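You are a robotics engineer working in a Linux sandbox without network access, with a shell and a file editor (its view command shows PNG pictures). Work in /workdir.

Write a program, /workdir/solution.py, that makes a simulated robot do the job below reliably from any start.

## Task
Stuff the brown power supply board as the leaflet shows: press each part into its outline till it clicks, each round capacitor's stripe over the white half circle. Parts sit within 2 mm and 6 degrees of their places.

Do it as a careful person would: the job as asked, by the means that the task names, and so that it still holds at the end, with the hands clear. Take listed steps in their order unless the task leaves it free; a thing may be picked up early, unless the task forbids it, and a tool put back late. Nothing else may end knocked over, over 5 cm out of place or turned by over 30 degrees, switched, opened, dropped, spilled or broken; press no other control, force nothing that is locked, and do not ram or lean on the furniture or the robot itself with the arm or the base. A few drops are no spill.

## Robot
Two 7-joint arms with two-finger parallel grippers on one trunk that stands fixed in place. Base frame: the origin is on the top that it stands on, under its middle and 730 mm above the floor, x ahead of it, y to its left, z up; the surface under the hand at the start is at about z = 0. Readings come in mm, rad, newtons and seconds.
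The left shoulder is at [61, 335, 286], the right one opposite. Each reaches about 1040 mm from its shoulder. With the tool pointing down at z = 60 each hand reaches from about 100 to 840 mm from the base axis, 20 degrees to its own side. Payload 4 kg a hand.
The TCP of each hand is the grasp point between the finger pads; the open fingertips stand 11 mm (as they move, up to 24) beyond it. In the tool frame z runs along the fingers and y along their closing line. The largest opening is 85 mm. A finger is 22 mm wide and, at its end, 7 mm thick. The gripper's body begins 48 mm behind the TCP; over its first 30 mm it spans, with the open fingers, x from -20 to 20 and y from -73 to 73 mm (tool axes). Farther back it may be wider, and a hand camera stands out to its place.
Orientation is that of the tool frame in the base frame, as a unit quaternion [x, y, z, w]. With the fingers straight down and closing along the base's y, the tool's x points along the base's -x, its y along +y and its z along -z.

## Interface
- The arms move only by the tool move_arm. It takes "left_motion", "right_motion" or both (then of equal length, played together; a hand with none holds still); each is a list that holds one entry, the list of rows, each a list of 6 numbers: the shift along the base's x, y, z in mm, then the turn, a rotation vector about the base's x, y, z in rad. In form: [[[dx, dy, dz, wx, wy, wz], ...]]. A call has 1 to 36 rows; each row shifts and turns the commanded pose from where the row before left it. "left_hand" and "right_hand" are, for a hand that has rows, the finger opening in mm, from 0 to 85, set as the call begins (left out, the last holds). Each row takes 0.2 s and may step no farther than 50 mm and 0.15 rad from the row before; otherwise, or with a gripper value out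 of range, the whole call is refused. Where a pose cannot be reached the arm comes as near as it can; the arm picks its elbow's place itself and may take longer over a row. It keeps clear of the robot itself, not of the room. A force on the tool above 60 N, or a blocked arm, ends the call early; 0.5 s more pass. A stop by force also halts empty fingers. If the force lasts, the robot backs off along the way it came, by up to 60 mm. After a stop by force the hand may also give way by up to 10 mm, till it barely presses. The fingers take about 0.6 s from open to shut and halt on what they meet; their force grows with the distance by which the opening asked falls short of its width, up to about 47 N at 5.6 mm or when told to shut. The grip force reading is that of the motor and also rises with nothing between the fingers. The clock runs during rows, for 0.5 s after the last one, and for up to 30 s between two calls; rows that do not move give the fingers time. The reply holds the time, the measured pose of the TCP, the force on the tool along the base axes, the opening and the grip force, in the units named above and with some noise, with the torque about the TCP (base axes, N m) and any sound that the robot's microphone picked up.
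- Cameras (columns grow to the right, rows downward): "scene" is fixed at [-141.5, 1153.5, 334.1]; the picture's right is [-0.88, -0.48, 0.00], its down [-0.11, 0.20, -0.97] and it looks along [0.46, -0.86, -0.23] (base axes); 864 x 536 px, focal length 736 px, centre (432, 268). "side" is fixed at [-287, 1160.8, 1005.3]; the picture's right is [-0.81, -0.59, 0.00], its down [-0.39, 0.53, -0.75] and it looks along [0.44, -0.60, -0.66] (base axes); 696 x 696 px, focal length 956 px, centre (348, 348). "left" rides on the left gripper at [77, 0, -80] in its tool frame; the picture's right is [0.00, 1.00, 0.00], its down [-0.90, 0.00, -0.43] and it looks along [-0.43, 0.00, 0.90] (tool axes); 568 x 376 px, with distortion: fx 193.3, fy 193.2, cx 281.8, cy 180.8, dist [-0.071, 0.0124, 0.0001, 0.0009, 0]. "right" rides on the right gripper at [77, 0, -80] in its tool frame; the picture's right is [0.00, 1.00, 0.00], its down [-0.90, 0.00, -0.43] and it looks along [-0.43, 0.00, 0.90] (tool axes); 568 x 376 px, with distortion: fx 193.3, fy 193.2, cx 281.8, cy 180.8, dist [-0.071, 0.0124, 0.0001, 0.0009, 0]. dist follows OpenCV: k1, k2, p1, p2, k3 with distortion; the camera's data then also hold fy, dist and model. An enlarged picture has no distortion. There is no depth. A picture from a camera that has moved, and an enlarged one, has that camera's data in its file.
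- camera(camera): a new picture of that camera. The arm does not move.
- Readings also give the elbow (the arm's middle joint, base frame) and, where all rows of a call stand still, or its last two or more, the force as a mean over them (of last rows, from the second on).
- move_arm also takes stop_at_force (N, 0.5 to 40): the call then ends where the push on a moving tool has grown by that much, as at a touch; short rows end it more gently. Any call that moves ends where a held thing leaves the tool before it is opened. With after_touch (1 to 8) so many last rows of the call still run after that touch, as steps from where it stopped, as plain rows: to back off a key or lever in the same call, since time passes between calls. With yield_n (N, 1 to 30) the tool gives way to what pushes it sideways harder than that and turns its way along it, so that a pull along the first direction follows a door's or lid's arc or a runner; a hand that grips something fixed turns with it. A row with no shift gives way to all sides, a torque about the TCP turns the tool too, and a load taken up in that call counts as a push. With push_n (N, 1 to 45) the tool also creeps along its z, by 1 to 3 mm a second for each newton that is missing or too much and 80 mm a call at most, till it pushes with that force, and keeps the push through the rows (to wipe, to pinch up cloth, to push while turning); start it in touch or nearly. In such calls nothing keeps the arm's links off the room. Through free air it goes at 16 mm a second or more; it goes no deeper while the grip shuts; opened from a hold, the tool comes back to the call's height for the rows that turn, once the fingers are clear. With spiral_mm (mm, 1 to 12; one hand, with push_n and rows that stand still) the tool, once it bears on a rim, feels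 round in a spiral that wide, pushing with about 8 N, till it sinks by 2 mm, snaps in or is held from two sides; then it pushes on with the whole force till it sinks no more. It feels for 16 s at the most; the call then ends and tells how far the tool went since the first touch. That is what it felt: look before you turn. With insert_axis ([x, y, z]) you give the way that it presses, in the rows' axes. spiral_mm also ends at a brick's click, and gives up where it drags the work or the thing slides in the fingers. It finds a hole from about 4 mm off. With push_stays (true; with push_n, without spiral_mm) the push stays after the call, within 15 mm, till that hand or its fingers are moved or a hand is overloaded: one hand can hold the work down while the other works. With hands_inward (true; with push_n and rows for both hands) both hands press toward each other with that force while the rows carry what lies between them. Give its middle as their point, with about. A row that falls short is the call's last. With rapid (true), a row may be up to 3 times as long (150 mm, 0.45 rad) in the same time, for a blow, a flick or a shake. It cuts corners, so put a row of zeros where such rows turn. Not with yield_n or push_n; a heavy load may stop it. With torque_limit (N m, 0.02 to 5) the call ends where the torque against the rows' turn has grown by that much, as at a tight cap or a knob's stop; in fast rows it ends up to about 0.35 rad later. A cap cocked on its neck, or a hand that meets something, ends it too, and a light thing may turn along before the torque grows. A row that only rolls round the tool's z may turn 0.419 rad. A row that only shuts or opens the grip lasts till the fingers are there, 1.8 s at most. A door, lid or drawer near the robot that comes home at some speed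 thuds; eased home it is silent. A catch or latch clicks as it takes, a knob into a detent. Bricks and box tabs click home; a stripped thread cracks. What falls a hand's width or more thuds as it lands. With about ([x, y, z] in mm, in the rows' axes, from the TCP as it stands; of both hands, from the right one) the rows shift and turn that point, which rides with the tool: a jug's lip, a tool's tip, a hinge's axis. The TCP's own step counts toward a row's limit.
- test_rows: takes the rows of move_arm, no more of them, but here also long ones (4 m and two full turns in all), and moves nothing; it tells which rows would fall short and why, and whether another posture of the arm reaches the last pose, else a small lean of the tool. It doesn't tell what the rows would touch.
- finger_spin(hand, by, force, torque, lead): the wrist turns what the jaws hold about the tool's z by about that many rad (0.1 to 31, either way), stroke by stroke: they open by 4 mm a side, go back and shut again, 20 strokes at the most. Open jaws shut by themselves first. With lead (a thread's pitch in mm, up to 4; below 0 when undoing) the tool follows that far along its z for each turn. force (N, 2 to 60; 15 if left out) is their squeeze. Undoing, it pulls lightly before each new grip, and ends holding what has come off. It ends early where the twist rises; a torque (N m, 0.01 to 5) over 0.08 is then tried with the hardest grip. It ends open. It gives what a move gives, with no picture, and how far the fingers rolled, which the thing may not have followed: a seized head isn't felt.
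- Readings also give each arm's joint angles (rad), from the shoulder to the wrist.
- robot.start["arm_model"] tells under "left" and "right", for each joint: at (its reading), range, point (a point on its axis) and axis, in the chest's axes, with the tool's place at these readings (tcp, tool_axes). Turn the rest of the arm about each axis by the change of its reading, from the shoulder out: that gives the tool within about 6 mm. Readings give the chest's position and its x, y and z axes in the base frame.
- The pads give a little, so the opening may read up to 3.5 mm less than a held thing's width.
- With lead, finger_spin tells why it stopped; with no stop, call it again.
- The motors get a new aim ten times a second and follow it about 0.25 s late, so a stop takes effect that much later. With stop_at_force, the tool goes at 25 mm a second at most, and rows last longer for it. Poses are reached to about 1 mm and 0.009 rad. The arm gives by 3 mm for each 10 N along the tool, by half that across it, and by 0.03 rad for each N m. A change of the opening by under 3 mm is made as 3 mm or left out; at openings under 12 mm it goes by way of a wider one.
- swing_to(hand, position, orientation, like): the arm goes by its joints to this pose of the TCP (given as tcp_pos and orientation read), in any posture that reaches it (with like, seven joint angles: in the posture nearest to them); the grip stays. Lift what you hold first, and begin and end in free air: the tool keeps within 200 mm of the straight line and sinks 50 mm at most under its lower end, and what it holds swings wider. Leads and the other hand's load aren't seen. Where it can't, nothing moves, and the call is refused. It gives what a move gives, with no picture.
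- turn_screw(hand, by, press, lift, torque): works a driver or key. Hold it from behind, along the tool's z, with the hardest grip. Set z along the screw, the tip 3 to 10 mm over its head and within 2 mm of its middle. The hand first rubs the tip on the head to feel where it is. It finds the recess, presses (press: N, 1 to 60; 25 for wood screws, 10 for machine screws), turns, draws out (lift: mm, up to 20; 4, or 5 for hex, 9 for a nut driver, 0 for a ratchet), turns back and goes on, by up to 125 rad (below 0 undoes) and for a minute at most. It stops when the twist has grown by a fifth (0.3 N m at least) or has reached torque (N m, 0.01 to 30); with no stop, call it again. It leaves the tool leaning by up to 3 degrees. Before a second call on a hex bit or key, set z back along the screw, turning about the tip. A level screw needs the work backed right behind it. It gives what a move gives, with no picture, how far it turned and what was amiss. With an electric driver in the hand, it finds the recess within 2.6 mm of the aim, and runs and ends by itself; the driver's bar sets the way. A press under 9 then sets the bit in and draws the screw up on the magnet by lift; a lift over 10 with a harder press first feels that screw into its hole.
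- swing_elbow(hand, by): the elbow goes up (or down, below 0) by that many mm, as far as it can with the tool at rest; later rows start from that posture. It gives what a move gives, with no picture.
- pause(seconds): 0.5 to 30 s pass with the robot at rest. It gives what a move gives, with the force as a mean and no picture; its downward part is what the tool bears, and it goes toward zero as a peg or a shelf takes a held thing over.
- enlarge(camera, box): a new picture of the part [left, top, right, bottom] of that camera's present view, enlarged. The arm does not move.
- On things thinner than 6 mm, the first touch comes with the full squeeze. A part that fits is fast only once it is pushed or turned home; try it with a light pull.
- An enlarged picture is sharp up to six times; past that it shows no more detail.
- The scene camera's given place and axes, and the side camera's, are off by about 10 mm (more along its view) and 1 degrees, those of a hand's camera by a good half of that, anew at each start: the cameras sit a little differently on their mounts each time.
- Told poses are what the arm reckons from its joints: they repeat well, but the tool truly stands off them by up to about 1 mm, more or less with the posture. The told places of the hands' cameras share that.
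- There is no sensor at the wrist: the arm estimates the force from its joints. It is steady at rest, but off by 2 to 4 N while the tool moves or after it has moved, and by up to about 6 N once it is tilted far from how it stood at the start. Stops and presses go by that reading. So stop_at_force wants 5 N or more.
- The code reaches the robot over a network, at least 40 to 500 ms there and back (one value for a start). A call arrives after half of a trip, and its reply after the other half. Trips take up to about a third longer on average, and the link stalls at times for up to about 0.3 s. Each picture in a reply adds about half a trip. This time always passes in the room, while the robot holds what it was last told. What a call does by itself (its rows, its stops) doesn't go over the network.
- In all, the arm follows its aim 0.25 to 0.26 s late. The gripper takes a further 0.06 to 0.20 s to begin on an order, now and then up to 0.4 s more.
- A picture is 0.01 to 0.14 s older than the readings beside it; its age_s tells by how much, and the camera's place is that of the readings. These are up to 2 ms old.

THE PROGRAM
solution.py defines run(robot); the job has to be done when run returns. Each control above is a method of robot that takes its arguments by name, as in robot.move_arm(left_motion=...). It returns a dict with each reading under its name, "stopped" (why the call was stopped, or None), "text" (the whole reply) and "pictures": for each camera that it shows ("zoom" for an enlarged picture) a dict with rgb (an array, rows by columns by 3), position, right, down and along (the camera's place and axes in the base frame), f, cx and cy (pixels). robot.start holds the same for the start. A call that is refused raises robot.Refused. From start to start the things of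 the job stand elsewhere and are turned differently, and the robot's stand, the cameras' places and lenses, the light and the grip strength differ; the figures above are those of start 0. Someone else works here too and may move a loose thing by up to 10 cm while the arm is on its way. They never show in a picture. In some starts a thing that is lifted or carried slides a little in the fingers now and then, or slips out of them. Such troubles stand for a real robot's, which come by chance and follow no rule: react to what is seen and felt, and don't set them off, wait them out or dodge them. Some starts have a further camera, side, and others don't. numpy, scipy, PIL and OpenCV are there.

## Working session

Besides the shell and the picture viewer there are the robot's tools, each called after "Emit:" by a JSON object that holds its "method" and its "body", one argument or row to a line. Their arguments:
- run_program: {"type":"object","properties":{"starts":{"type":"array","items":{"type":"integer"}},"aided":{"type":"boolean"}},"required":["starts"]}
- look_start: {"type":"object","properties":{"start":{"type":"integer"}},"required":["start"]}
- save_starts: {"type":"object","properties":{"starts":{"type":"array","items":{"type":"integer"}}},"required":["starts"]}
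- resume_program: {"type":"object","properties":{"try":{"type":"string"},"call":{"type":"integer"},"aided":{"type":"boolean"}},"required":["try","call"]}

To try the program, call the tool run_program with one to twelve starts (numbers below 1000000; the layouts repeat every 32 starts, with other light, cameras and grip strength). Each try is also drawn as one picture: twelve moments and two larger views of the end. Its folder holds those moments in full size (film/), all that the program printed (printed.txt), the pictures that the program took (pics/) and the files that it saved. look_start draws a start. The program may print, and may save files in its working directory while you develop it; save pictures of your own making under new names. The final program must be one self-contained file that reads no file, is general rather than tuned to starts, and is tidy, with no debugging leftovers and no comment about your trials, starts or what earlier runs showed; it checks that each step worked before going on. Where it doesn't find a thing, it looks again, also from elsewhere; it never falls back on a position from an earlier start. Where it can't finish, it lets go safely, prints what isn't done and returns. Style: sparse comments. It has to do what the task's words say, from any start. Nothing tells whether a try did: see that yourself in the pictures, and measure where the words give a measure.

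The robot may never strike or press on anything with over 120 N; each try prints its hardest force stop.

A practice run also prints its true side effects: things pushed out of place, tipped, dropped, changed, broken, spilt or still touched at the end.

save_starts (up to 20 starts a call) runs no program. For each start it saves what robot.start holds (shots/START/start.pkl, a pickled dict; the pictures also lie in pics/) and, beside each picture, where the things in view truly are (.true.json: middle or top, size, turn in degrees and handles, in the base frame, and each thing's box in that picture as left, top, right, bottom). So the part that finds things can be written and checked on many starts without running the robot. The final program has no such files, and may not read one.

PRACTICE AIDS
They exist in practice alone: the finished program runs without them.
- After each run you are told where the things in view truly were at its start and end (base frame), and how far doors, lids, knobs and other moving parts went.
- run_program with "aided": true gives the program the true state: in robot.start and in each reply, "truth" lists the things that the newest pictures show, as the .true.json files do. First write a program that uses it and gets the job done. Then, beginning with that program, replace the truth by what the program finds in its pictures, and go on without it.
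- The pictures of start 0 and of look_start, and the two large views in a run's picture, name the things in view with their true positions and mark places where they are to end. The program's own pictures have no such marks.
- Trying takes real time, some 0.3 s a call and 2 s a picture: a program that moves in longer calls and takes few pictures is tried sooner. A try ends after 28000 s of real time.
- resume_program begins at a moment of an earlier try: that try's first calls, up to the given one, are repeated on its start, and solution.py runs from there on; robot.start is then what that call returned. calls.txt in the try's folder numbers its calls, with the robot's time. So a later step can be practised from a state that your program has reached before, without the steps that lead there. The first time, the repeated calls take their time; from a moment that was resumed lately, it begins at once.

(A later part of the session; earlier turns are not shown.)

View /workdir/tmp/m0.png

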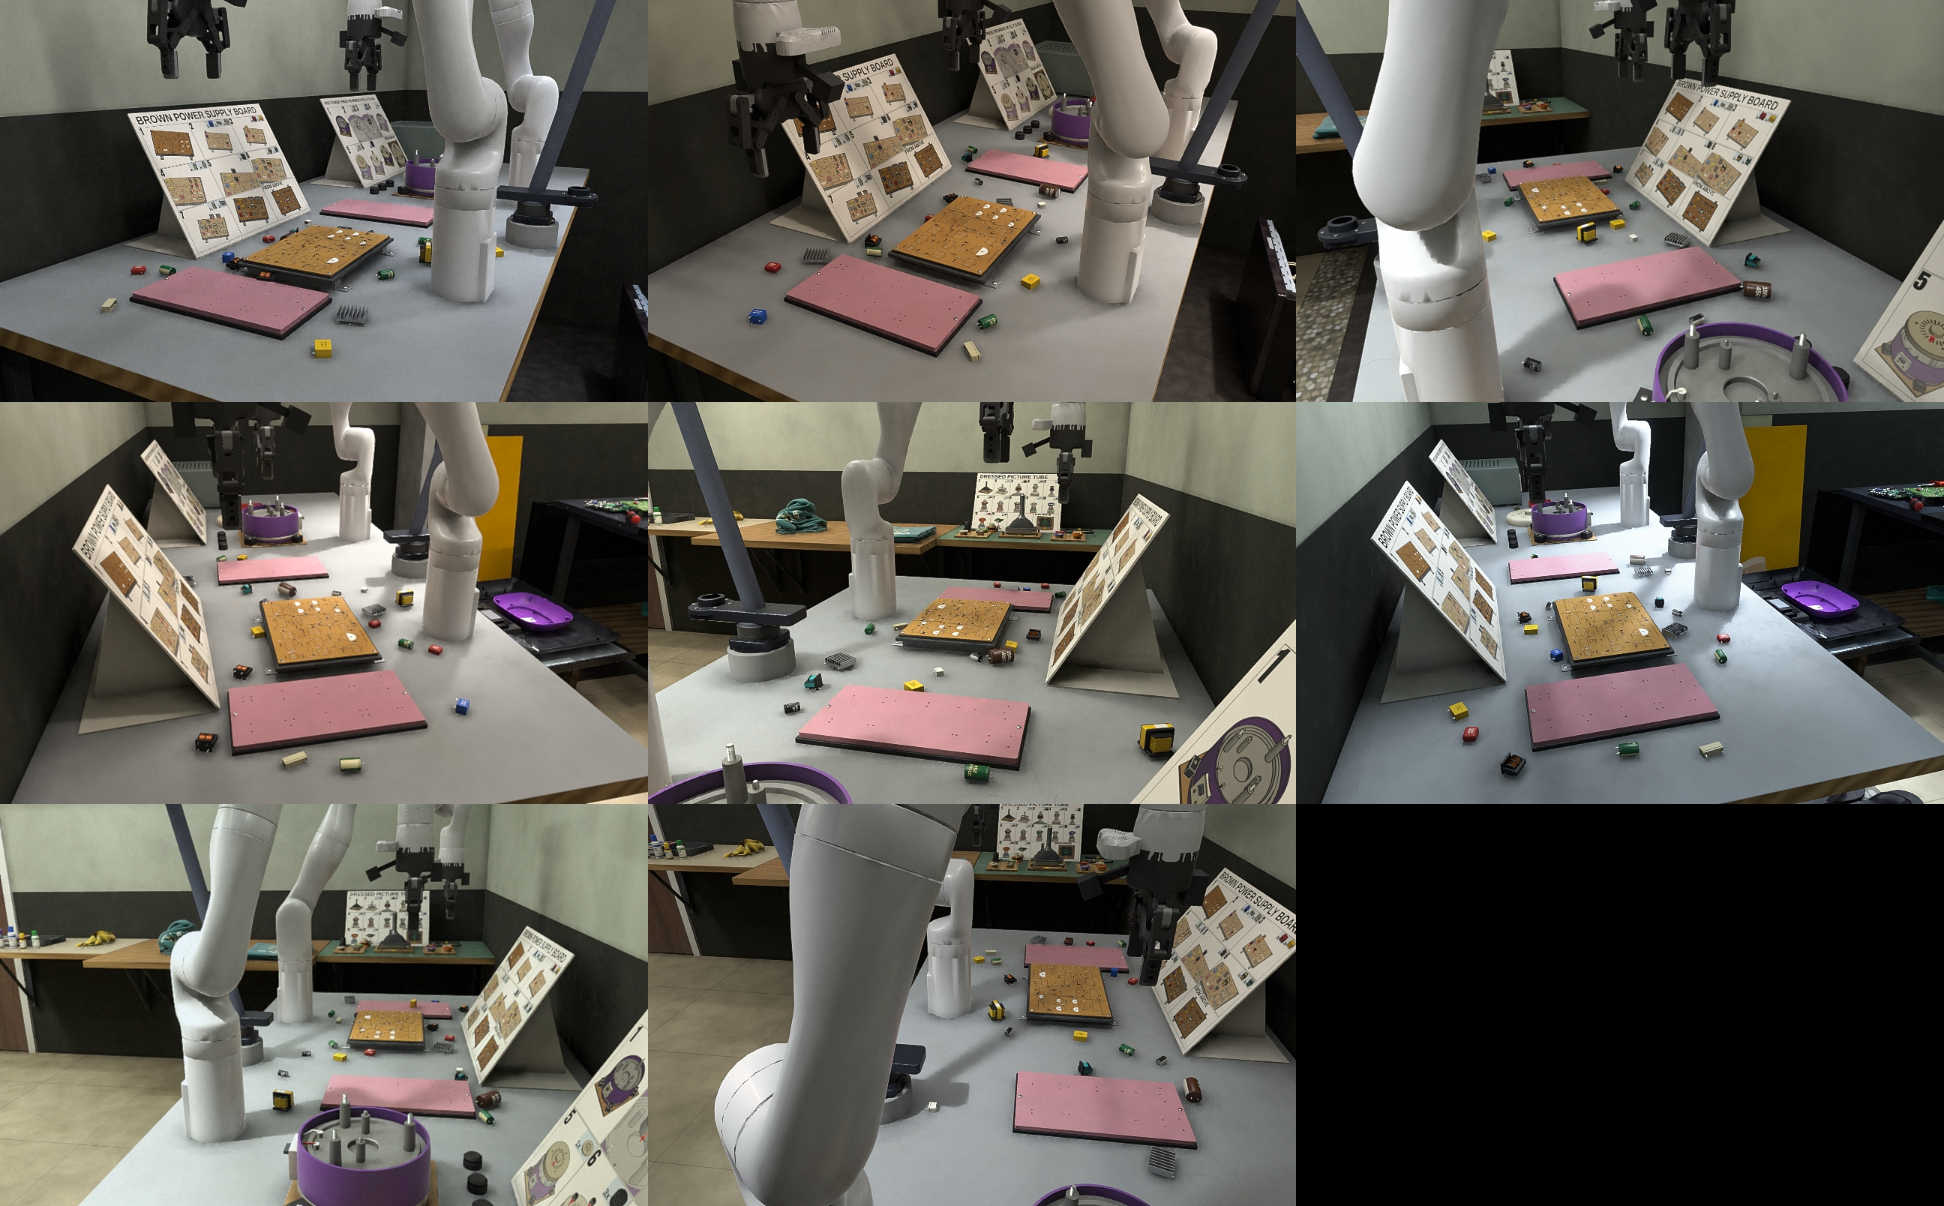

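```bash
cd /workdir; cat > solution.py <<'EOF'
import numpy as np, time
from scipy.spatial.transform import Rotation as Rot

def pose(r, h):
    return np.array(r[h+'_tcp_pos'], float), Rot.from_quat(r[h+'_orientation'])

def go(robot, r, h, p, R, **kw):
    p0, R0 = pose(r, h)
    d = np.array(p) - p0
    w = (R * R0.inv()).as_rotvec()
    n = int(max(1, np.ceil(np.linalg.norm(d)/40), np.ceil(np.linalg.norm(w)/0.14)))
    rows = [list(map(float, list(d/n)+list(w/n)))]*n
    return robot.move_arm(**{h+'_motion':[rows]}, **kw)

def run(robot):
    r = robot.start
    print(r.get('truth'))
    D = Rot.from_quat([0,1,0,0])
    t=time.time()
    r = go(robot, r, 'left', [330, 300, 250], Rot.from_rotvec([0,-0.5,0])*D)
    print(r['text'], list(r), list(r['pictures']), time.time()-t)
    c = robot.camera(camera='left')
    print(c['text'], time.time()-t)
    for box in ([0,0,568,376],[140,0,430,190],[140,90,430,280]):
        z = robot.enlarge(camera='left', box=box)
        print(z['text'], {k:(v if k!='rgb' else v.shape) for k,v in z['pictures']['zoom'].items()}, time.time()-t)
    z = robot.enlarge(camera='scene', box=[160,130,420,340])
    print(z['text'], {k:(v if k!='rgb' else v.shape) for k,v in z['pictures']['zoom'].items()}, time.time()-t)
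    r = go(robot, r, 'left', [310, 290, 150], Rot.from_rotvec([0,0.44,0])*D)
    c = robot.camera(camera='left')
    print(r['text'])
    for box in ([100,50,468,320],[184,100,284,180],[250,150,310,210]):
        z = robot.enlarge(camera='left', box=box)
        print(z['text'], {k:(v if k!='rgb' else v.shape) for k,v in z['pictures']['zoom'].items()}, time.time()-t)
EOF
```

```text
(no output)
```

Emit:
{"method": "run_program", "body": {
  "starts": [0],
  "aided": true
}}

```text
start 0: the program ran to its end; ended at 12 s after 11 calls; force stops 0; side effects: none; picture: runs/003_start0/film.png
truly, at the start (base frame, mm): short white header middle [471.0, 91.0, 5.0], turned 161.0 degrees; long cream header middle [501.0, 638.0, 5.0], turned -60.0 degrees; blue relay middle [475.0, 388.0, 8.0], turned -77.0 degrees; yellow block capacitor middle [44.0, 121.0, 6.0], turned 131.0 degrees; yellow block capacitor middle [159.0, 610.0, 6.0], turned -60.0 degrees; red dipped capacitor middle [571.0, 512.0, 6.0], turned 27.0 degrees; red dipped capacitor middle [474.0, 250.0, 6.0], turned 77.0 degrees; black round capacitor middle [658.0, -79.0, 6.0], turned 160.0 degrees; black round capacitor middle [307.0, 121.0, 6.0], turned 84.0 degrees; green round capacitor middle [184.0, 338.0, 8.0], turned 54.0 degrees; green round capacitor middle [520.0, 492.0, 8.0], turned 177.0 degrees; green round capacitor middle [186.0, 123.0, 8.0], turned 1.0 degrees; copper line choke middle [341.0, 456.0, 17.0], turned -172.0 degrees; copper line choke middle [438.0, 411.0, 9.0], turned 97.0 degrees; small teal transformer middle [444.0, 198.0, 10.0], turned 122.0 degrees; large yellow transformer middle [146.0, 224.0, 17.0], turned 108.0 degrees
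truly, at the end (base frame, mm): short white header middle [471.0, 91.0, 5.0], turned 161.0 degrees; long cream header middle [501.0, 638.0, 5.0], turned -60.0 degrees; blue relay middle [475.0, 388.0, 8.0], turned -77.0 degrees; yellow block capacitor middle [44.0, 121.0, 6.0], turned 131.0 degrees; yellow block capacitor middle [159.0, 610.0, 6.0], turned -60.0 degrees; red dipped capacitor middle [571.0, 512.0, 6.0], turned 27.0 degrees; red dipped capacitor middle [474.0, 250.0, 6.0], turned 77.0 degrees; black round capacitor middle [658.0, -79.0, 6.0], turned 160.0 degrees; black round capacitor middle [307.0, 121.0, 6.0], turned 84.0 degrees; green round capacitor middle [184.0, 338.0, 8.0], turned 54.0 degrees; green round capacitor middle [520.0, 492.0, 8.0], turned 177.0 degrees; green round capacitor middle [186.0, 123.0, 8.0], turned 1.0 degrees; copper line choke middle [341.0, 456.0, 17.0], turned -172.0 degrees; copper line choke middle [438.0, 411.0, 9.0], turned 97.0 degrees; small teal transformer middle [444.0, 198.0, 10.0], turned 122.0 degrees; large yellow transformer middle [146.0, 224.0, 17.0], turned 108.0 degrees
ng': array([ 0.8095,  0.0033, -0.5871]), 'f': 346.1, 'cx': 278.5, 'cy': 357.0, 'age_s': 0.074, 'rgb': (377, 568, 3)} 2.7103683948516846
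1.85 times; it has an f, cx and cy of its own {'position': array([224.6, 299.3, 284.5]), 'right': array([-3.7e-03,  1.0e+00,  4.0e-04]), 'down': array([0.5871, 0.0018, 0.8095]), 'along': array([ 0.8095,  0.0033, -0.5871]), 'f': 357.8, 'cx': 278.1, 'cy': 179.8, 'age_s': 0.087, 'rgb': (377, 568, 3)} 3.215195655822754
2.55 times; it has an f, cx and cy of its own {'position': array([-141.5, 1153.5,  334.1]), 'right': array([-0.8791, -0.4767,  0.    ]), 'down': array([-0.1087,  0.2004, -0.9737]), 'along': array([ 0.4641, -0.8559, -0.228 ]), 'f': 1879.4, 'cx': 794.4, 'cy': 352.2, 'age_s': 0.078, 'rgb': (536, 864, 3)} 3.9480626583099365
time: 9.4
left_tcp_pos: [310.0, 289.5, 150.3]
left_orientation: [0.0, 0.975, -0.007, -0.22]
left_contact_force: [0.0, -1.3, 1.1]
left_moment: [0.23, 0.15, -0.16]
left_grip_width: 85.2
left_gripper_force: 0.1
left_joint angles: [-2.412, -0.635, -2.124, 1.967, -0.426, 1.309, -2.618]
left_elbow: [239.9, 149.0, 621.0]
right_tcp_pos: [376.4, 4.6, 311.1]
right_orientation: [0.0, 1.0, 0.001, 0.001]
right_contact_force: [-0.3, 0.1, 0.1]
right_moment: [0.0, -0.06, -0.01]
right_grip_width: 85.2
right_gripper_force: 0.0
right_joint angles: [0.831, 0.367, 0.028, 1.391, -0.01, 1.382, 2.34]
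right_elbow: [165.8, -222.0, 679.0]
left joints allow a turn about the tool's z of: [6.109, -0.698]
chest position: [0.1, 0.2, 285.8]
chest axes: [[1.0, 0.0, 0.0], [0.0, 1.0, 0.0], [0.0, 0.0, 1.0]]
1.27 times; it has an f, cx and cy of its own {'position': array([275.1, 291.4, 256.3]), 'right': array([-0.004 ,  0.9999, -0.0167]), 'down': array([1.    , 0.0041, 0.0054]), 'along': array([ 0.0054, -0.0167, -0.9999]), 'f': 246.4, 'cx': 281.7, 'cy': 182.1, 'age_s': 0.075, 'rgb': (377, 568, 3)} 6.588227033615112
4.56 times; it has an f, cx and cy of its own {'position': array([275.1, 291.4, 256.2]), 'right': array([-0.004 ,  0.9999, -0.0166]), 'down': array([1.    , 0.0041, 0.0053]), 'along': array([ 0.0054, -0.0165, -0.9999]), 'f': 880.6, 'cx': 508.9, 'cy': 380.3, 'age_s': 0.073, 'rgb': (377, 568, 3)} 7.223243236541748
6.24 times; it has an f, cx and cy of its own {'position': array([275.1, 291.4, 256.2]), 'right': array([-0.004 ,  0.9999, -0.0166]), 'down': array([1.    , 0.0041, 0.0053]), 'along': array([ 0.0053, -0.0165, -0.9999]), 'f': 1207.0, 'cx': 295.2, 'cy': 193.4, 'age_s': 0.082, 'rgb': (377, 568, 3)} 7.752025127410889
```

```bash
cd /workdir; ls -R runs/003_start0; cat runs/003_start0/calls.txt; head -c 7000 runs/003_start0/printed.txt | tail -c 4500
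```

```text
runs/003_start0:
calls.txt
film
film.png
pics
printed.txt
solution.py

runs/003_start0/film:
00_0s.png
01_0s.png
02_5s.png
03_5s.png
04_5s.png
05_5s.png
06_10s.png
07_10s.png
08_10s.png
09_10s.png
10_12s.png
11_12s.png

runs/003_start0/pics:
000_left.json
000_left.png
000_right.json
000_right.png
000_scene.json
000_scene.png
000_side.json
000_side.png
002_left.json
002_left.png
003_zoom.json
003_zoom.png
004_zoom.json
004_zoom.png
005_zoom.json
005_zoom.png
006_zoom.json
006_zoom.png
009_left.json
009_left.png
010_zoom.json
010_zoom.png
012_zoom.json
012_zoom.png
013_zoom.json
013_zoom.png
1 2.4 s move_arm
2 2.9 s camera
3 3.6 s enlarge
4 4.2 s enlarge
5 4.8 s enlarge
6 5.4 s enlarge
7 9.4 s move_arm
8 9.8 s camera
9 10.4 s enlarge
10 11.3 s enlarge
11 11.9 s enlarge
10.0], 'size': [21.0, 20.0, 24.0], 'yaw': 122.0, 'tilt': 95, 'foot_top_z': [-1.0, 21.0]}, {'name': 'large yellow transformer', 'centre': [146.0, 224.0, 17.0], 'size': [35.0, 32.0, 34.0], 'yaw': 108.0, 'tilt': 0, 'foot_top_z': [0.0, 35.0]}]
time: 2.4
left_tcp_pos: [329.4, 299.6, 249.7]
left_orientation: [-0.002, 0.969, 0.005, 0.248]
left_contact_force: [0.5, -1.2, 0.1]
left_moment: [0.21, 0.22, 0.11]
left_grip_width: 85.2
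left_gripper_force: 0.1
left_joint angles: [-0.295, -0.379, -0.337, 2.447, -0.169, 0.559, -3.074]
left_elbow: [-93.2, 290.0, 676.0]
right_tcp_pos: [376.5, 4.7, 310.8]
right_orientation: [0.0, 1.0, 0.0, 0.0]
right_contact_force: [-0.3, 0.1, 0.1]
right_moment: [0.0, -0.05, 0.01]
right_grip_width: 85.2
right_gripper_force: 0.1
right_joint angles: [0.831, 0.368, 0.03, 1.389, -0.01, 1.384, 2.34]
right_elbow: [165.9, -222.1, 678.0]
left joints allow a turn about the tool's z of: [6.283, -1.396]
chest position: [0.1, 0.2, 285.8]
chest axes: [[1.0, 0.0, 0.0], [0.0, 1.0, 0.0], [0.0, 0.0, 1.0]] ['stopped', 'text', 'time', 'left_tcp_pos', 'left_orientation', 'left_contact_force', 'left_moment', 'left_grip_width', 'left_gripper_force', 'left_joint angles', 'left_elbow', 'right_tcp_pos', 'right_orientation', 'right_contact_force', 'right_moment', 'right_grip_width', 'right_gripper_force', 'right_joint angles', 'right_elbow', "left joints allow a turn about the tool's z of", 'chest position', 'chest axes', 'truth', 'pictures'] [] 0.9322376251220703
taken 1.5876235961914062
0.90 times; it has an f, cx and cy of its own {'position': array([224.6, 299.3, 284.4]), 'right': array([-3.7e-03,  1.0e+00,  3.0e-04]), 'down': array([0.5872, 0.0018, 0.8094]), 'along': array([ 0.8094,  0.0032, -0.5872]), 'f': 173.8, 'cx': 283.1, 'cy': 181.5, 'age_s': 0.075, 'rgb': (377, 568, 3)} 2.173574686050415
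1.79 times; it has an f, cx and cy of its own {'position': array([224.6, 299.3, 284.4]), 'right': array([-3.7e-03,  1.0e+00,  4.0e-04]), 'down': array([0.5871, 0.0018, 0.8095]), 'along': array([ 0.8095,  0.0033, -0.5871]), 'f': 346.1, 'cx': 278.5, 'cy': 357.0, 'age_s': 0.074, 'rgb': (377, 568, 3)} 2.7103683948516846
1.85 times; it has an f, cx and cy of its own {'position': array([224.6, 299.3, 284.5]), 'right': array([-3.7e-03,  1.0e+00,  4.0e-04]), 'down': array([0.5871, 0.0018, 0.8095]), 'along': array([ 0.8095,  0.0033, -0.5871]), 'f': 357.8, 'cx': 278.1, 'cy': 179.8, 'age_s': 0.087, 'rgb': (377, 568, 3)} 3.215195655822754
2.55 times; it has an f, cx and cy of its own {'position': array([-141.5, 1153.5,  334.1]), 'right': array([-0.8791, -0.4767,  0.    ]), 'down': array([-0.1087,  0.2004, -0.9737]), 'along': array([ 0.4641, -0.8559, -0.228 ]), 'f': 1879.4, 'cx': 794.4, 'cy': 352.2, 'age_s': 0.078, 'rgb': (536, 864, 3)} 3.9480626583099365
time: 9.4
left_tcp_pos: [310.0, 289.5, 150.3]
left_orientation: [0.0, 0.975, -0.007, -0.22]
left_contact_force: [0.0, -1.3, 1.1]
left_moment: [0.23, 0.15, -0.16]
left_grip_width: 85.2
left_gripper_force: 0.1
left_joint angles: [-2.412, -0.635, -2.124, 1.967, -0.426, 1.309, -2.618]
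left_elbow: [239.9, 149.0, 621.0]
right_tcp_pos: [376.4, 4.6, 311.1]
right_orientation: [0.0, 1.0, 0.001, 0.001]
right_contact_force: [-0.3, 0.1, 0.1]
right_moment: [0.0, -0.06, -0.01]
right_grip_width: 85.2
right_gripper_force: 0.0
right_joint angles: [0.831, 0.367, 0.028, 1.391, -0.01, 1.382, 2.34]
right_elbow: [165.8, -222.0, 679.0]
left joints allow a turn about the tool's z of: [6.109, -0.698]
chest position: [0.1, 0.2, 285.8]
chest axes: [[1.0, 0.0, 0.0], [0.0, 1.0, 0.0], [0.0, 0.0, 1.0]]
1.27 times; it has an f, cx and cy of its own {'position': array([275.1, 291.4, 256.3]), 'right': array([-0.004 ,  0.9999, -0.0167]), 'down': array([1.    , 0.0041, 0.0054]), 'along': array([ 0.0054, -0.0167, -0.9999]), 'f': 246.4, 'cx': 281.7, 'cy': 182.1, 'age_s': 0.075, 'rgb': (377, 568, 3)} 6.588227033615112
4.56 times; it has an f, cx and cy of its own {'position': array([275.1, 291.4, 256.2]), 'right': array([-0.004 ,  0.9999, -0.0166]), 'down': array([1.    , 0.0041, 0.0053]), 'along': array([ 0.0054, -0.0165, -0.9999]), 'f': 880.6, 'cx': 508.9, 'cy': 380.3, 'age_s': 0.073, 'rgb': (377, 568, 3)} 7.223243236541748
6.24 times; it has an f, cx and cy of its own {'position': array([275.1, 291.4, 256.2]), 'right': array([-0.004 ,  0.9999, -0.0166]), 'down': array([1.    , 0.0041, 0.0053]), 'along': array([ 0.0053, -0.0165, -0.9999]), 'f': 1207.0, 'cx': 295.2, 'cy': 193.4, 'age_s': 0.082, 'rgb': (377, 568, 3)} 7.752025127410889
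```

View /workdir/runs/003_start0/film.png

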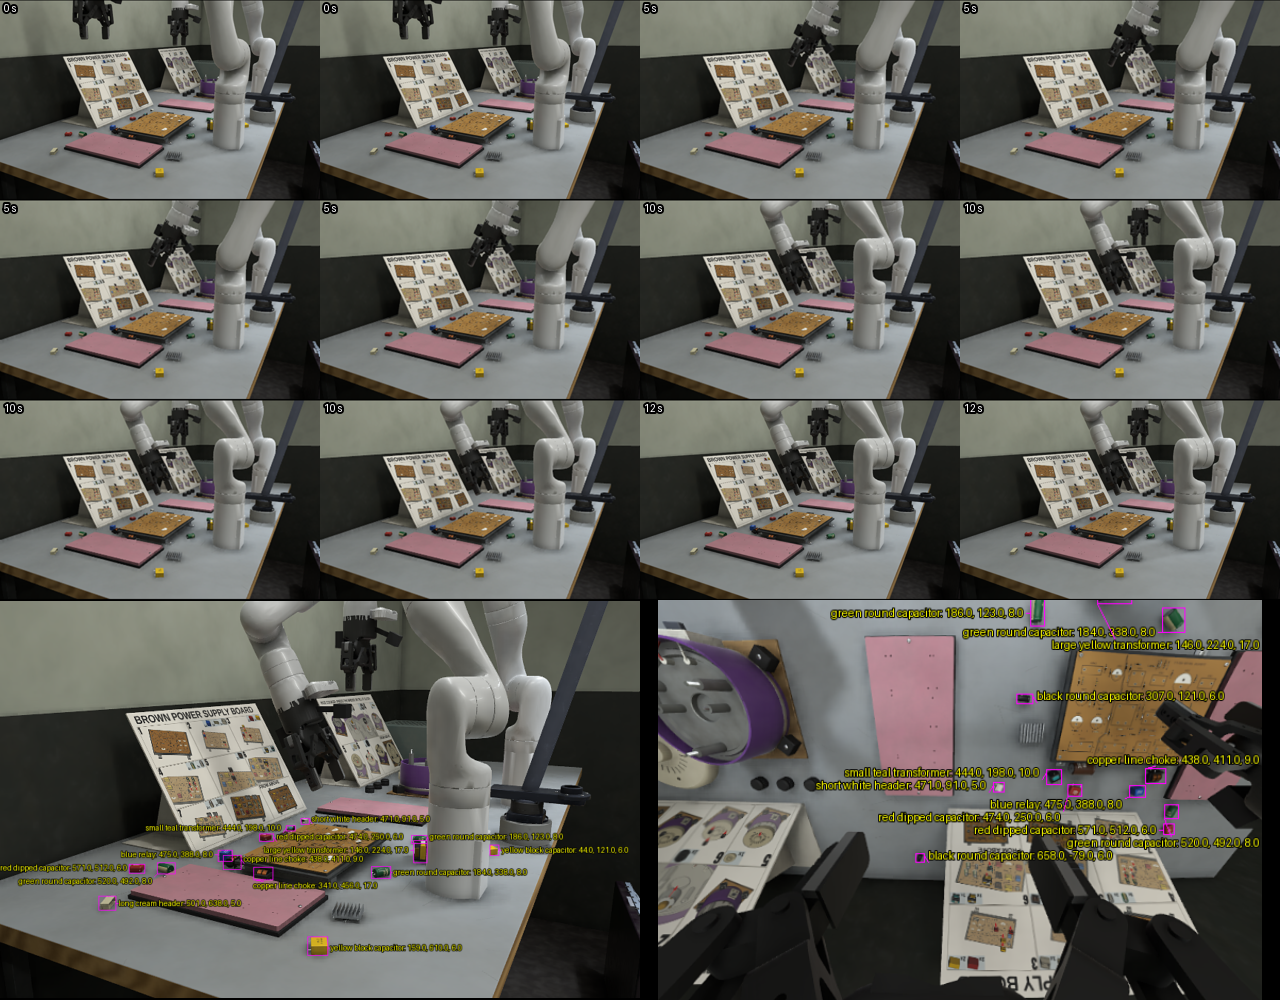

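```bash
cd /workdir; python3 -c "
import cv2,numpy as np
P='runs/003_start0/pics/'
ims=[cv2.imread(P+n+'.png')[:376] for n in ['002_left','005_zoom','009_left','010_zoom','012_zoom','013_zoom']]
ims=[cv2.rotate(i,cv2.ROTATE_180) for i in ims]
cv2.imwrite('tmp/a.png',np.vstack([np.hstack(ims[i*3:i*3+3]) for i in range(2)]))
"
```

```text
(no output)
```

View /workdir/tmp/a.png

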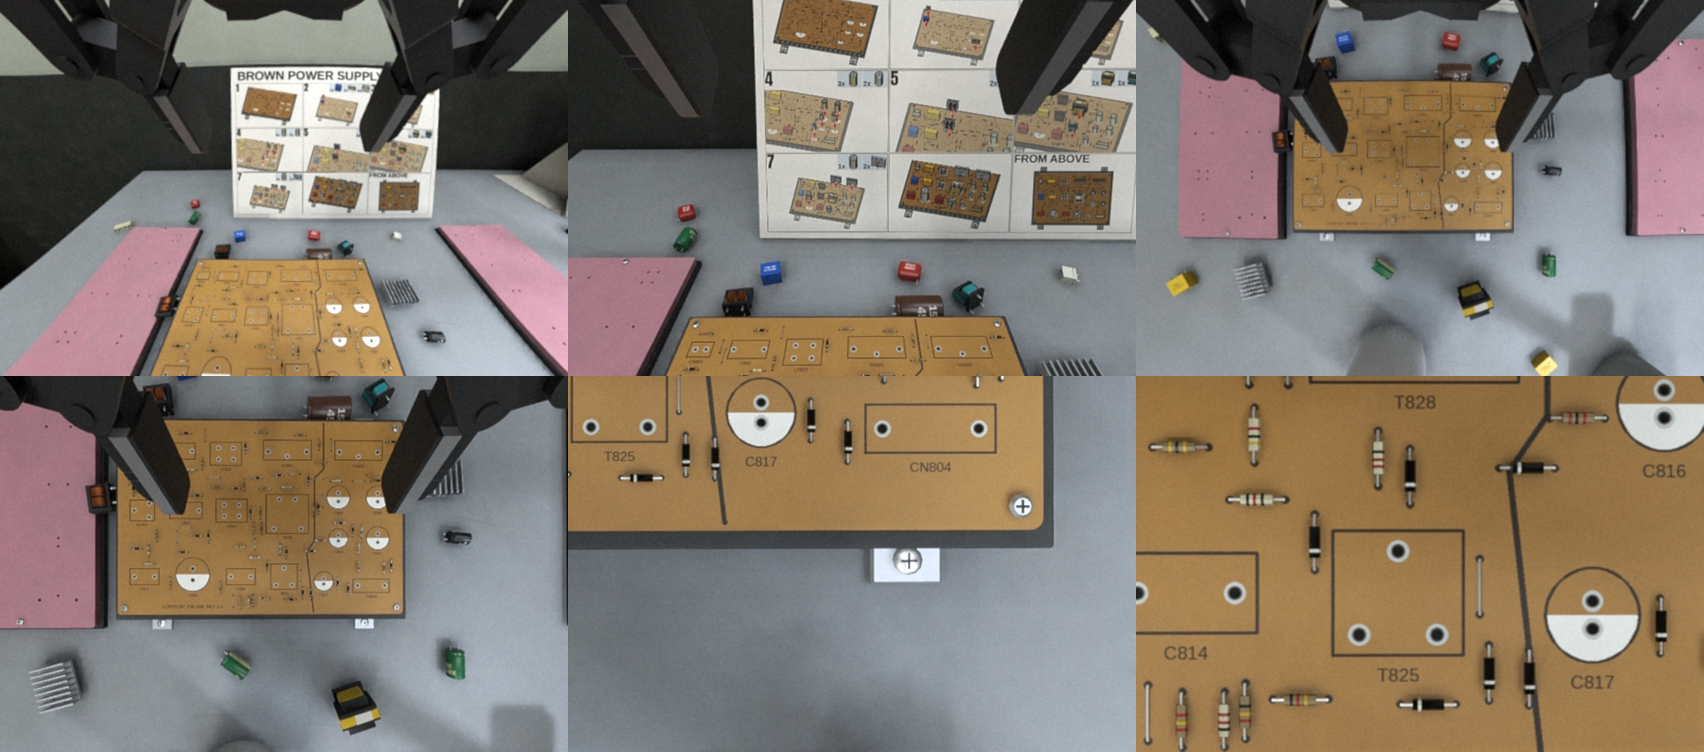

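View /workdir/runs/003_start0/pics/006_zoom.png

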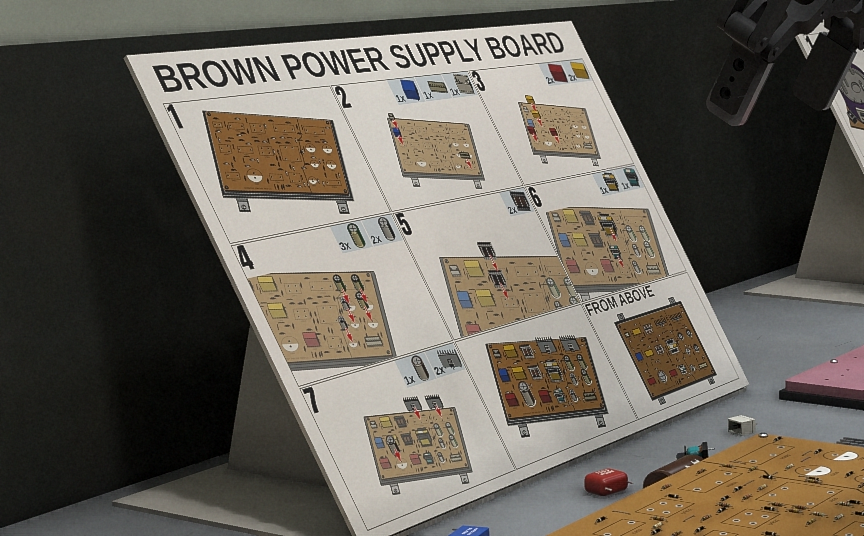

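```bash
cd /workdir; cat > solution.py <<'EOF'
import numpy as np, time, pickle
from scipy.spatial.transform import Rotation as Rot

def pose(r, h):
    return np.array(r[h+'_tcp_pos'], float), Rot.from_quat(r[h+'_orientation'])

def go(robot, r, h, p, R, **kw):
    p0, R0 = pose(r, h)
    d = np.array(p) - p0
    w = (R * R0.inv()).as_rotvec()
    n = int(max(1, np.ceil(np.linalg.norm(d)/40), np.ceil(np.linalg.norm(w)/0.14)))
    rows = [list(map(float, list(d/n)+list(w/n)))]*n + [[0]*6]*2
    return robot.move_arm(**{h+'_motion':[rows]}, **kw)

def zoom_at(robot, cam, h, P, half):
    d = np.array(P)-cam['position']
    x = d@cam['right']/(d@cam['along']); y = d@cam['down']/(d@cam['along'])
    k = cam['dist']; r2=x*x+y*y; s=1+k[0]*r2+k[1]*r2*r2
    u = cam['f']*x*s+cam['cx']; v = cam['fy']*y*s+cam['cy']
    hw=half*1.5
    u=min(max(u,hw),568-hw); v=min(max(v,half),376-half)
    return robot.enlarge(camera=h, box=[int(u-hw),int(v-half),int(u+hw),int(v+half)])

def run(robot):
    r = robot.start
    D = Rot.from_quat([0,1,0,0])
    out={}
    r = go(robot, r, 'left', [400, 300, 290], Rot.from_rotvec([0,-0.55,0])*D)
    c = robot.camera(camera='left'); out['leaf']=c['pictures']['left']
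    for i,v in enumerate((130,185,240)):
        for j,u in enumerate((150,230,310)):
            out['leaf%d%d'%(i,j)] = robot.enlarge(camera='left', box=[u-50,v-33,u+50,v+33])['pictures']['zoom']
    r = go(robot, r, 'left', [380, 300, 200], Rot.from_rotvec([0,0.44,0])*D)
    c = robot.camera(camera='left')['pictures']['left']; out['top']=c
    for i,x in enumerate((265,325,385)):
        for j,y in enumerate((210,300,390)):
            out['board%d%d'%(i,j)] = zoom_at(robot, c, 'left', [x,y,20], 31)['pictures']['zoom']
    pickle.dump(out, open('pics.pkl','wb'))
EOF
```

```text
(no output)
```

Emit:
{"method": "run_program", "body": {
  "starts": [0]
}}

```text
start 0: the program ran to its end; ended at 20 s after 22 calls; force stops 0; side effects: none; picture: runs/004_start0/film.png
truly, at the start (base frame, mm): short white header middle [471.0, 91.0, 5.0], turned 161.0 degrees; long cream header middle [501.0, 638.0, 5.0], turned -60.0 degrees; blue relay middle [475.0, 388.0, 8.0], turned -77.0 degrees; yellow block capacitor middle [44.0, 121.0, 6.0], turned 131.0 degrees; yellow block capacitor middle [159.0, 610.0, 6.0], turned -60.0 degrees; red dipped capacitor middle [571.0, 512.0, 6.0], turned 27.0 degrees; red dipped capacitor middle [474.0, 250.0, 6.0], turned 77.0 degrees; black round capacitor middle [658.0, -79.0, 6.0], turned 160.0 degrees; black round capacitor middle [307.0, 121.0, 6.0], turned 84.0 degrees; green round capacitor middle [184.0, 338.0, 8.0], turned 54.0 degrees; green round capacitor middle [520.0, 492.0, 8.0], turned 177.0 degrees; green round capacitor middle [186.0, 123.0, 8.0], turned 1.0 degrees; copper line choke middle [341.0, 456.0, 17.0], turned -172.0 degrees; copper line choke middle [438.0, 411.0, 9.0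], turned 97.0 degrees; small teal transformer middle [444.0, 198.0, 10.0], turned 122.0 degrees; large yellow transformer middle [146.0, 224.0, 17.0], turned 108.0 degrees
truly, at the end (base frame, mm): short white header middle [471.0, 91.0, 5.0], turned 161.0 degrees; long cream header middle [501.0, 638.0, 5.0], turned -60.0 degrees; blue relay middle [475.0, 388.0, 8.0], turned -77.0 degrees; yellow block capacitor middle [44.0, 121.0, 6.0], turned 131.0 degrees; yellow block capacitor middle [159.0, 610.0, 6.0], turned -60.0 degrees; red dipped capacitor middle [571.0, 512.0, 6.0], turned 27.0 degrees; red dipped capacitor middle [474.0, 250.0, 6.0], turned 77.0 degrees; black round capacitor middle [658.0, -79.0, 6.0], turned 160.0 degrees; black round capacitor middle [307.0, 121.0, 6.0], turned 84.0 degrees; green round capacitor middle [184.0, 338.0, 8.0], turned 54.0 degrees; green round capacitor middle [520.0, 492.0, 8.0], turned 177.0 degrees; green round capacitor middle [186.0, 123.0, 8.0], turned 1.0 degrees; copper line choke middle [341.0, 456.0, 17.0], turned -172.0 degrees; copper line choke middle [438.0, 411.0, 9.0], turned 97.0 degrees; small teal transformer middle [444.0, 198.0, 10.0], turned 122.0 degrees; large yellow transformer middle [146.0, 224.0, 17.0], turned 108.0 degrees
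```

```bash
cd /workdir; ls runs/004_start0; python3 -c "
import cv2,numpy as np,pickle
o=pickle.load(open('runs/004_start0/pics.pkl','rb'))
g=lambda k: cv2.rotate(o[k]['rgb'][:376,:,::-1].copy(),cv2.ROTATE_180)
cv2.imwrite('tmp/a.png',np.vstack([np.hstack([g('leaf%d%d'%(i,j)) for j in (2,1,0)]) for i in (2,1,0)]))
cv2.imwrite('tmp/b.png',np.vstack([np.hstack([g('board%d%d'%(i,j)) for j in (2,1,0)]) for i in (2,1,0)]))
cv2.imwrite('tmp/c.png',np.hstack([g('leaf'),g('top')]))
"
```

```text
calls.txt
film
film.png
pics
pics.pkl
printed.txt
solution.py
```

View /workdir/tmp/a.png

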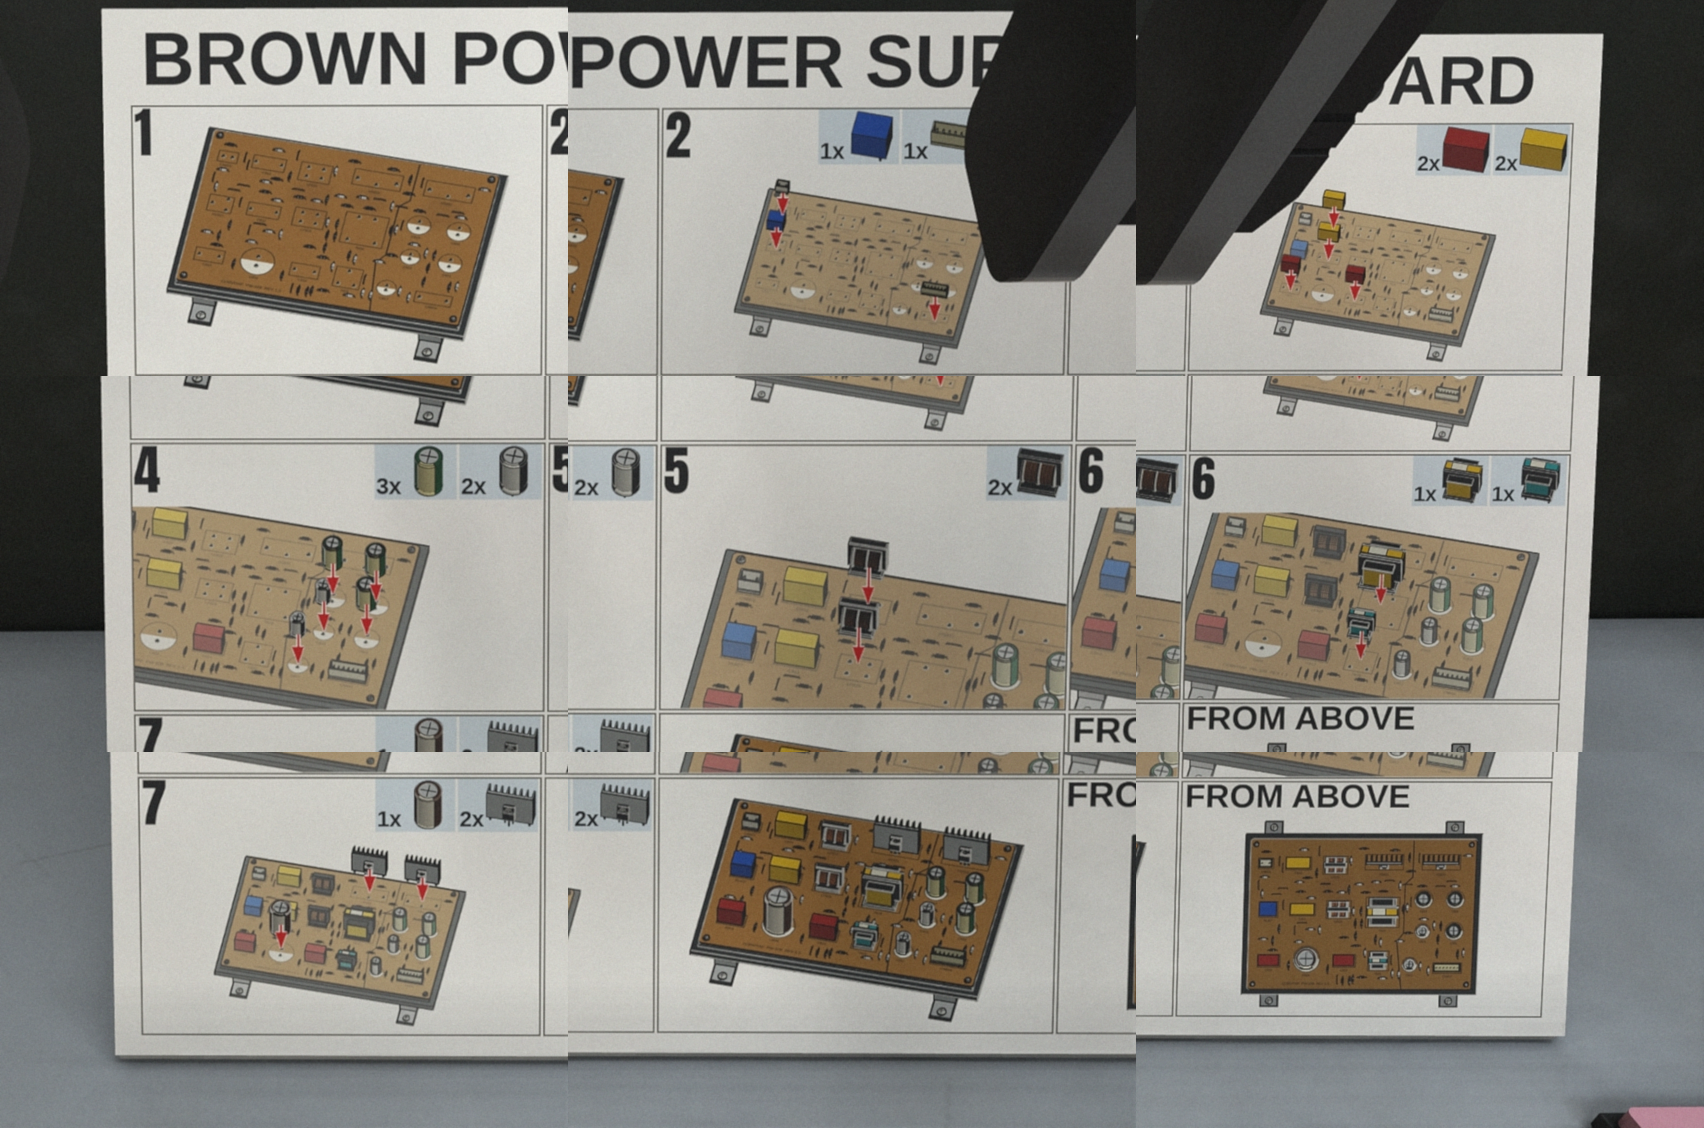

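View /workdir/tmp/b.png

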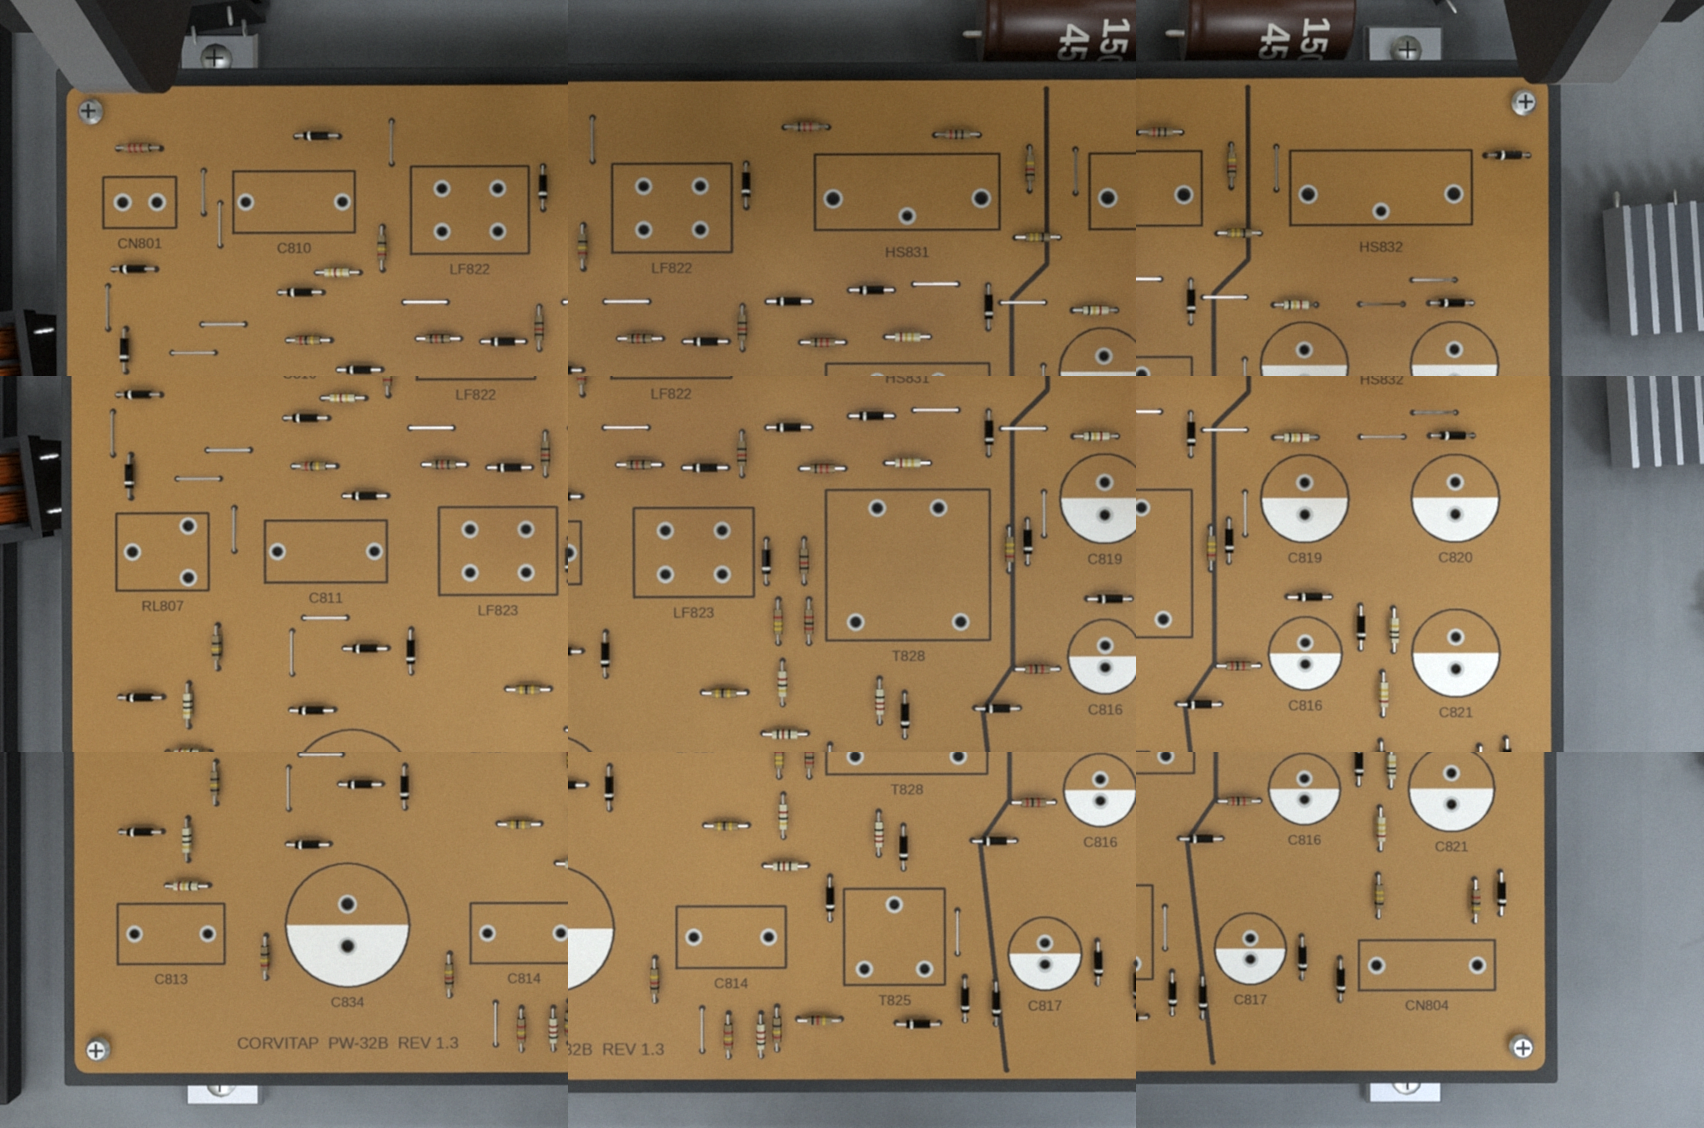

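```bash
cd /workdir; pip list 2>/dev/null | head -40; which gcc g++ cc; mkdir -p dev; cat > dev/base0.py <<'EOF'
import numpy as np, time, pickle
from scipy.spatial.transform import Rotation as Rot
D = Rot.from_quat([0,1,0,0])
def rv(x,y,z): return Rot.from_rotvec(np.radians([x,y,z]))
class B:
    def __init__(s, robot):
        s.robot=robot; s.r=robot.start; s.out={}
    def pose(s,h):
        return np.array(s.r[h+'_tcp_pos'], float), Rot.from_quat(s.r[h+'_orientation'])
    def go(s, h, p, R, step=40, still=2, **kw):
        p0, R0 = s.pose(h)
        d = np.array(p) - p0
        w = (R * R0.inv()).as_rotvec()
        n = int(max(1, np.ceil(np.linalg.norm(d)/step), np.ceil(np.linalg.norm(w)/0.14)))
        rows = [list(map(float, list(d/n)+list(w/n)))]*n + [[0]*6]*still
        s.r = s.robot.move_arm(**{h+'_motion':[rows]}, **kw)
        p1,R1=s.pose(h)
        if s.r['stopped'] or np.linalg.norm(p1-p)>3: print('go',h,np.round(p),'->',p1,s.r['stopped'], s.r['text'][:300])
        return s.r
    def grip(s,h,w,n=4):
        s.r = s.robot.move_arm(**{h+'_motion':[[[0]*6]*n], h+'_hand':w}); return s.r
    def cam(s,h,key=None):
        r=s.robot.camera(camera=h); c=r['pictures'][h]; c['state']={k:v for k,v in s.r.items() if k not in('pictures','arm_model')}
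        if key: s.out[key]=c
        return c
    def campose(s,h):
        p,R=s.pose(h); a=np.radians(25.5)
        return dict(position=p+R.apply([77,0,-80]), right=R.apply([0,1,0]), down=R.apply([-np.cos(a),0,-np.sin(a)]), along=R.apply([-np.sin(a),0,np.cos(a)]))
    def zoom(s, h, P, half=31, key=None):
        if h in ('left','right'):
            cam=dict(s.robot.start['pictures'][h]) if h in s.robot.start['pictures'] else dict(f=193.3,fy=193.2,cx=281.8,cy=180.8,dist=[-0.071,0.0124]); cam.update(s.campose(h)); W,H=568,376
        else:
            cam=s.robot.start['pictures'][h]; H,W=cam['rgb'].shape[:2]
        d = np.array(P)-cam['position']
        x = d@cam['right']/(d@cam['along']); y = d@cam['down']/(d@cam['along'])
        k = cam.get('dist',[0,0]); r2=x*x+y*y; sc=1+k[0]*r2+k[1]*r2*r2
        u = cam['f']*x*sc+cam['cx']; v = cam['f']*y*sc+cam['cy']
        hw=half*W/H
        u=min(max(u,hw),W-hw); v=min(max(v,half),H-half)
        r=s.robot.enlarge(camera=h, box=[int(u-hw),int(v-half),int(u+hw),int(v+half)])
        c=r['pictures']['zoom']; c['state']={k:v for k,v in s.r.items() if k not in('pictures','arm_model')}; c['cam']=h
        if key: s.out[key]=c
        return c
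    def save(s): pickle.dump(s.out, open('pics.pkl','wb'))
EOF
cat dev/base0.py > solution.py; cat >> solution.py <<'EOF'
def run(robot):
    b=B(robot)
    T=[(t['name'],t['centre']) for t in robot.start['truth']]
    T+=[('hs1',[360,110,8]),('hs2',[185,520,8]),('brown',[432,245,11]),('pad',[330,540,12]),('pad2',[400,540,12]),('pad3',[260,540,12])]
    b.go('right',[376,-250,320],D)
    for i,(n,c) in enumerate(T):
        if c[0]<140 or c[1]<50: continue
        c=np.array(c,float)
        R=rv(0,15,0)*D
        cam=c+[-25,0,160]
        p=cam-R.apply([77,0,-80])
        if c[0]>460: p[0]-=40
        b.go('left',[*b.pose('left')[0][:2],120],R)
        b.go('left',[p[0],p[1],120],R)
        b.go('left',p,R)
        t=time.time()
        b.zoom('left',c,key='%02d %s'%(i,n))
        print(n, b.r['time'], b.r['left_joint angles'], time.time()-t)
    b.save()
EOF
```

```text
which: no gcc in (/usr/local/sbin:/usr/local/bin:/usr/sbin:/usr/bin:/sbin:/bin)
which: no g++ in (/usr/local/sbin:/usr/local/bin:/usr/sbin:/usr/bin:/sbin:/bin)
which: no cc in (/usr/local/sbin:/usr/local/bin:/usr/sbin:/usr/bin:/sbin:/bin)
```

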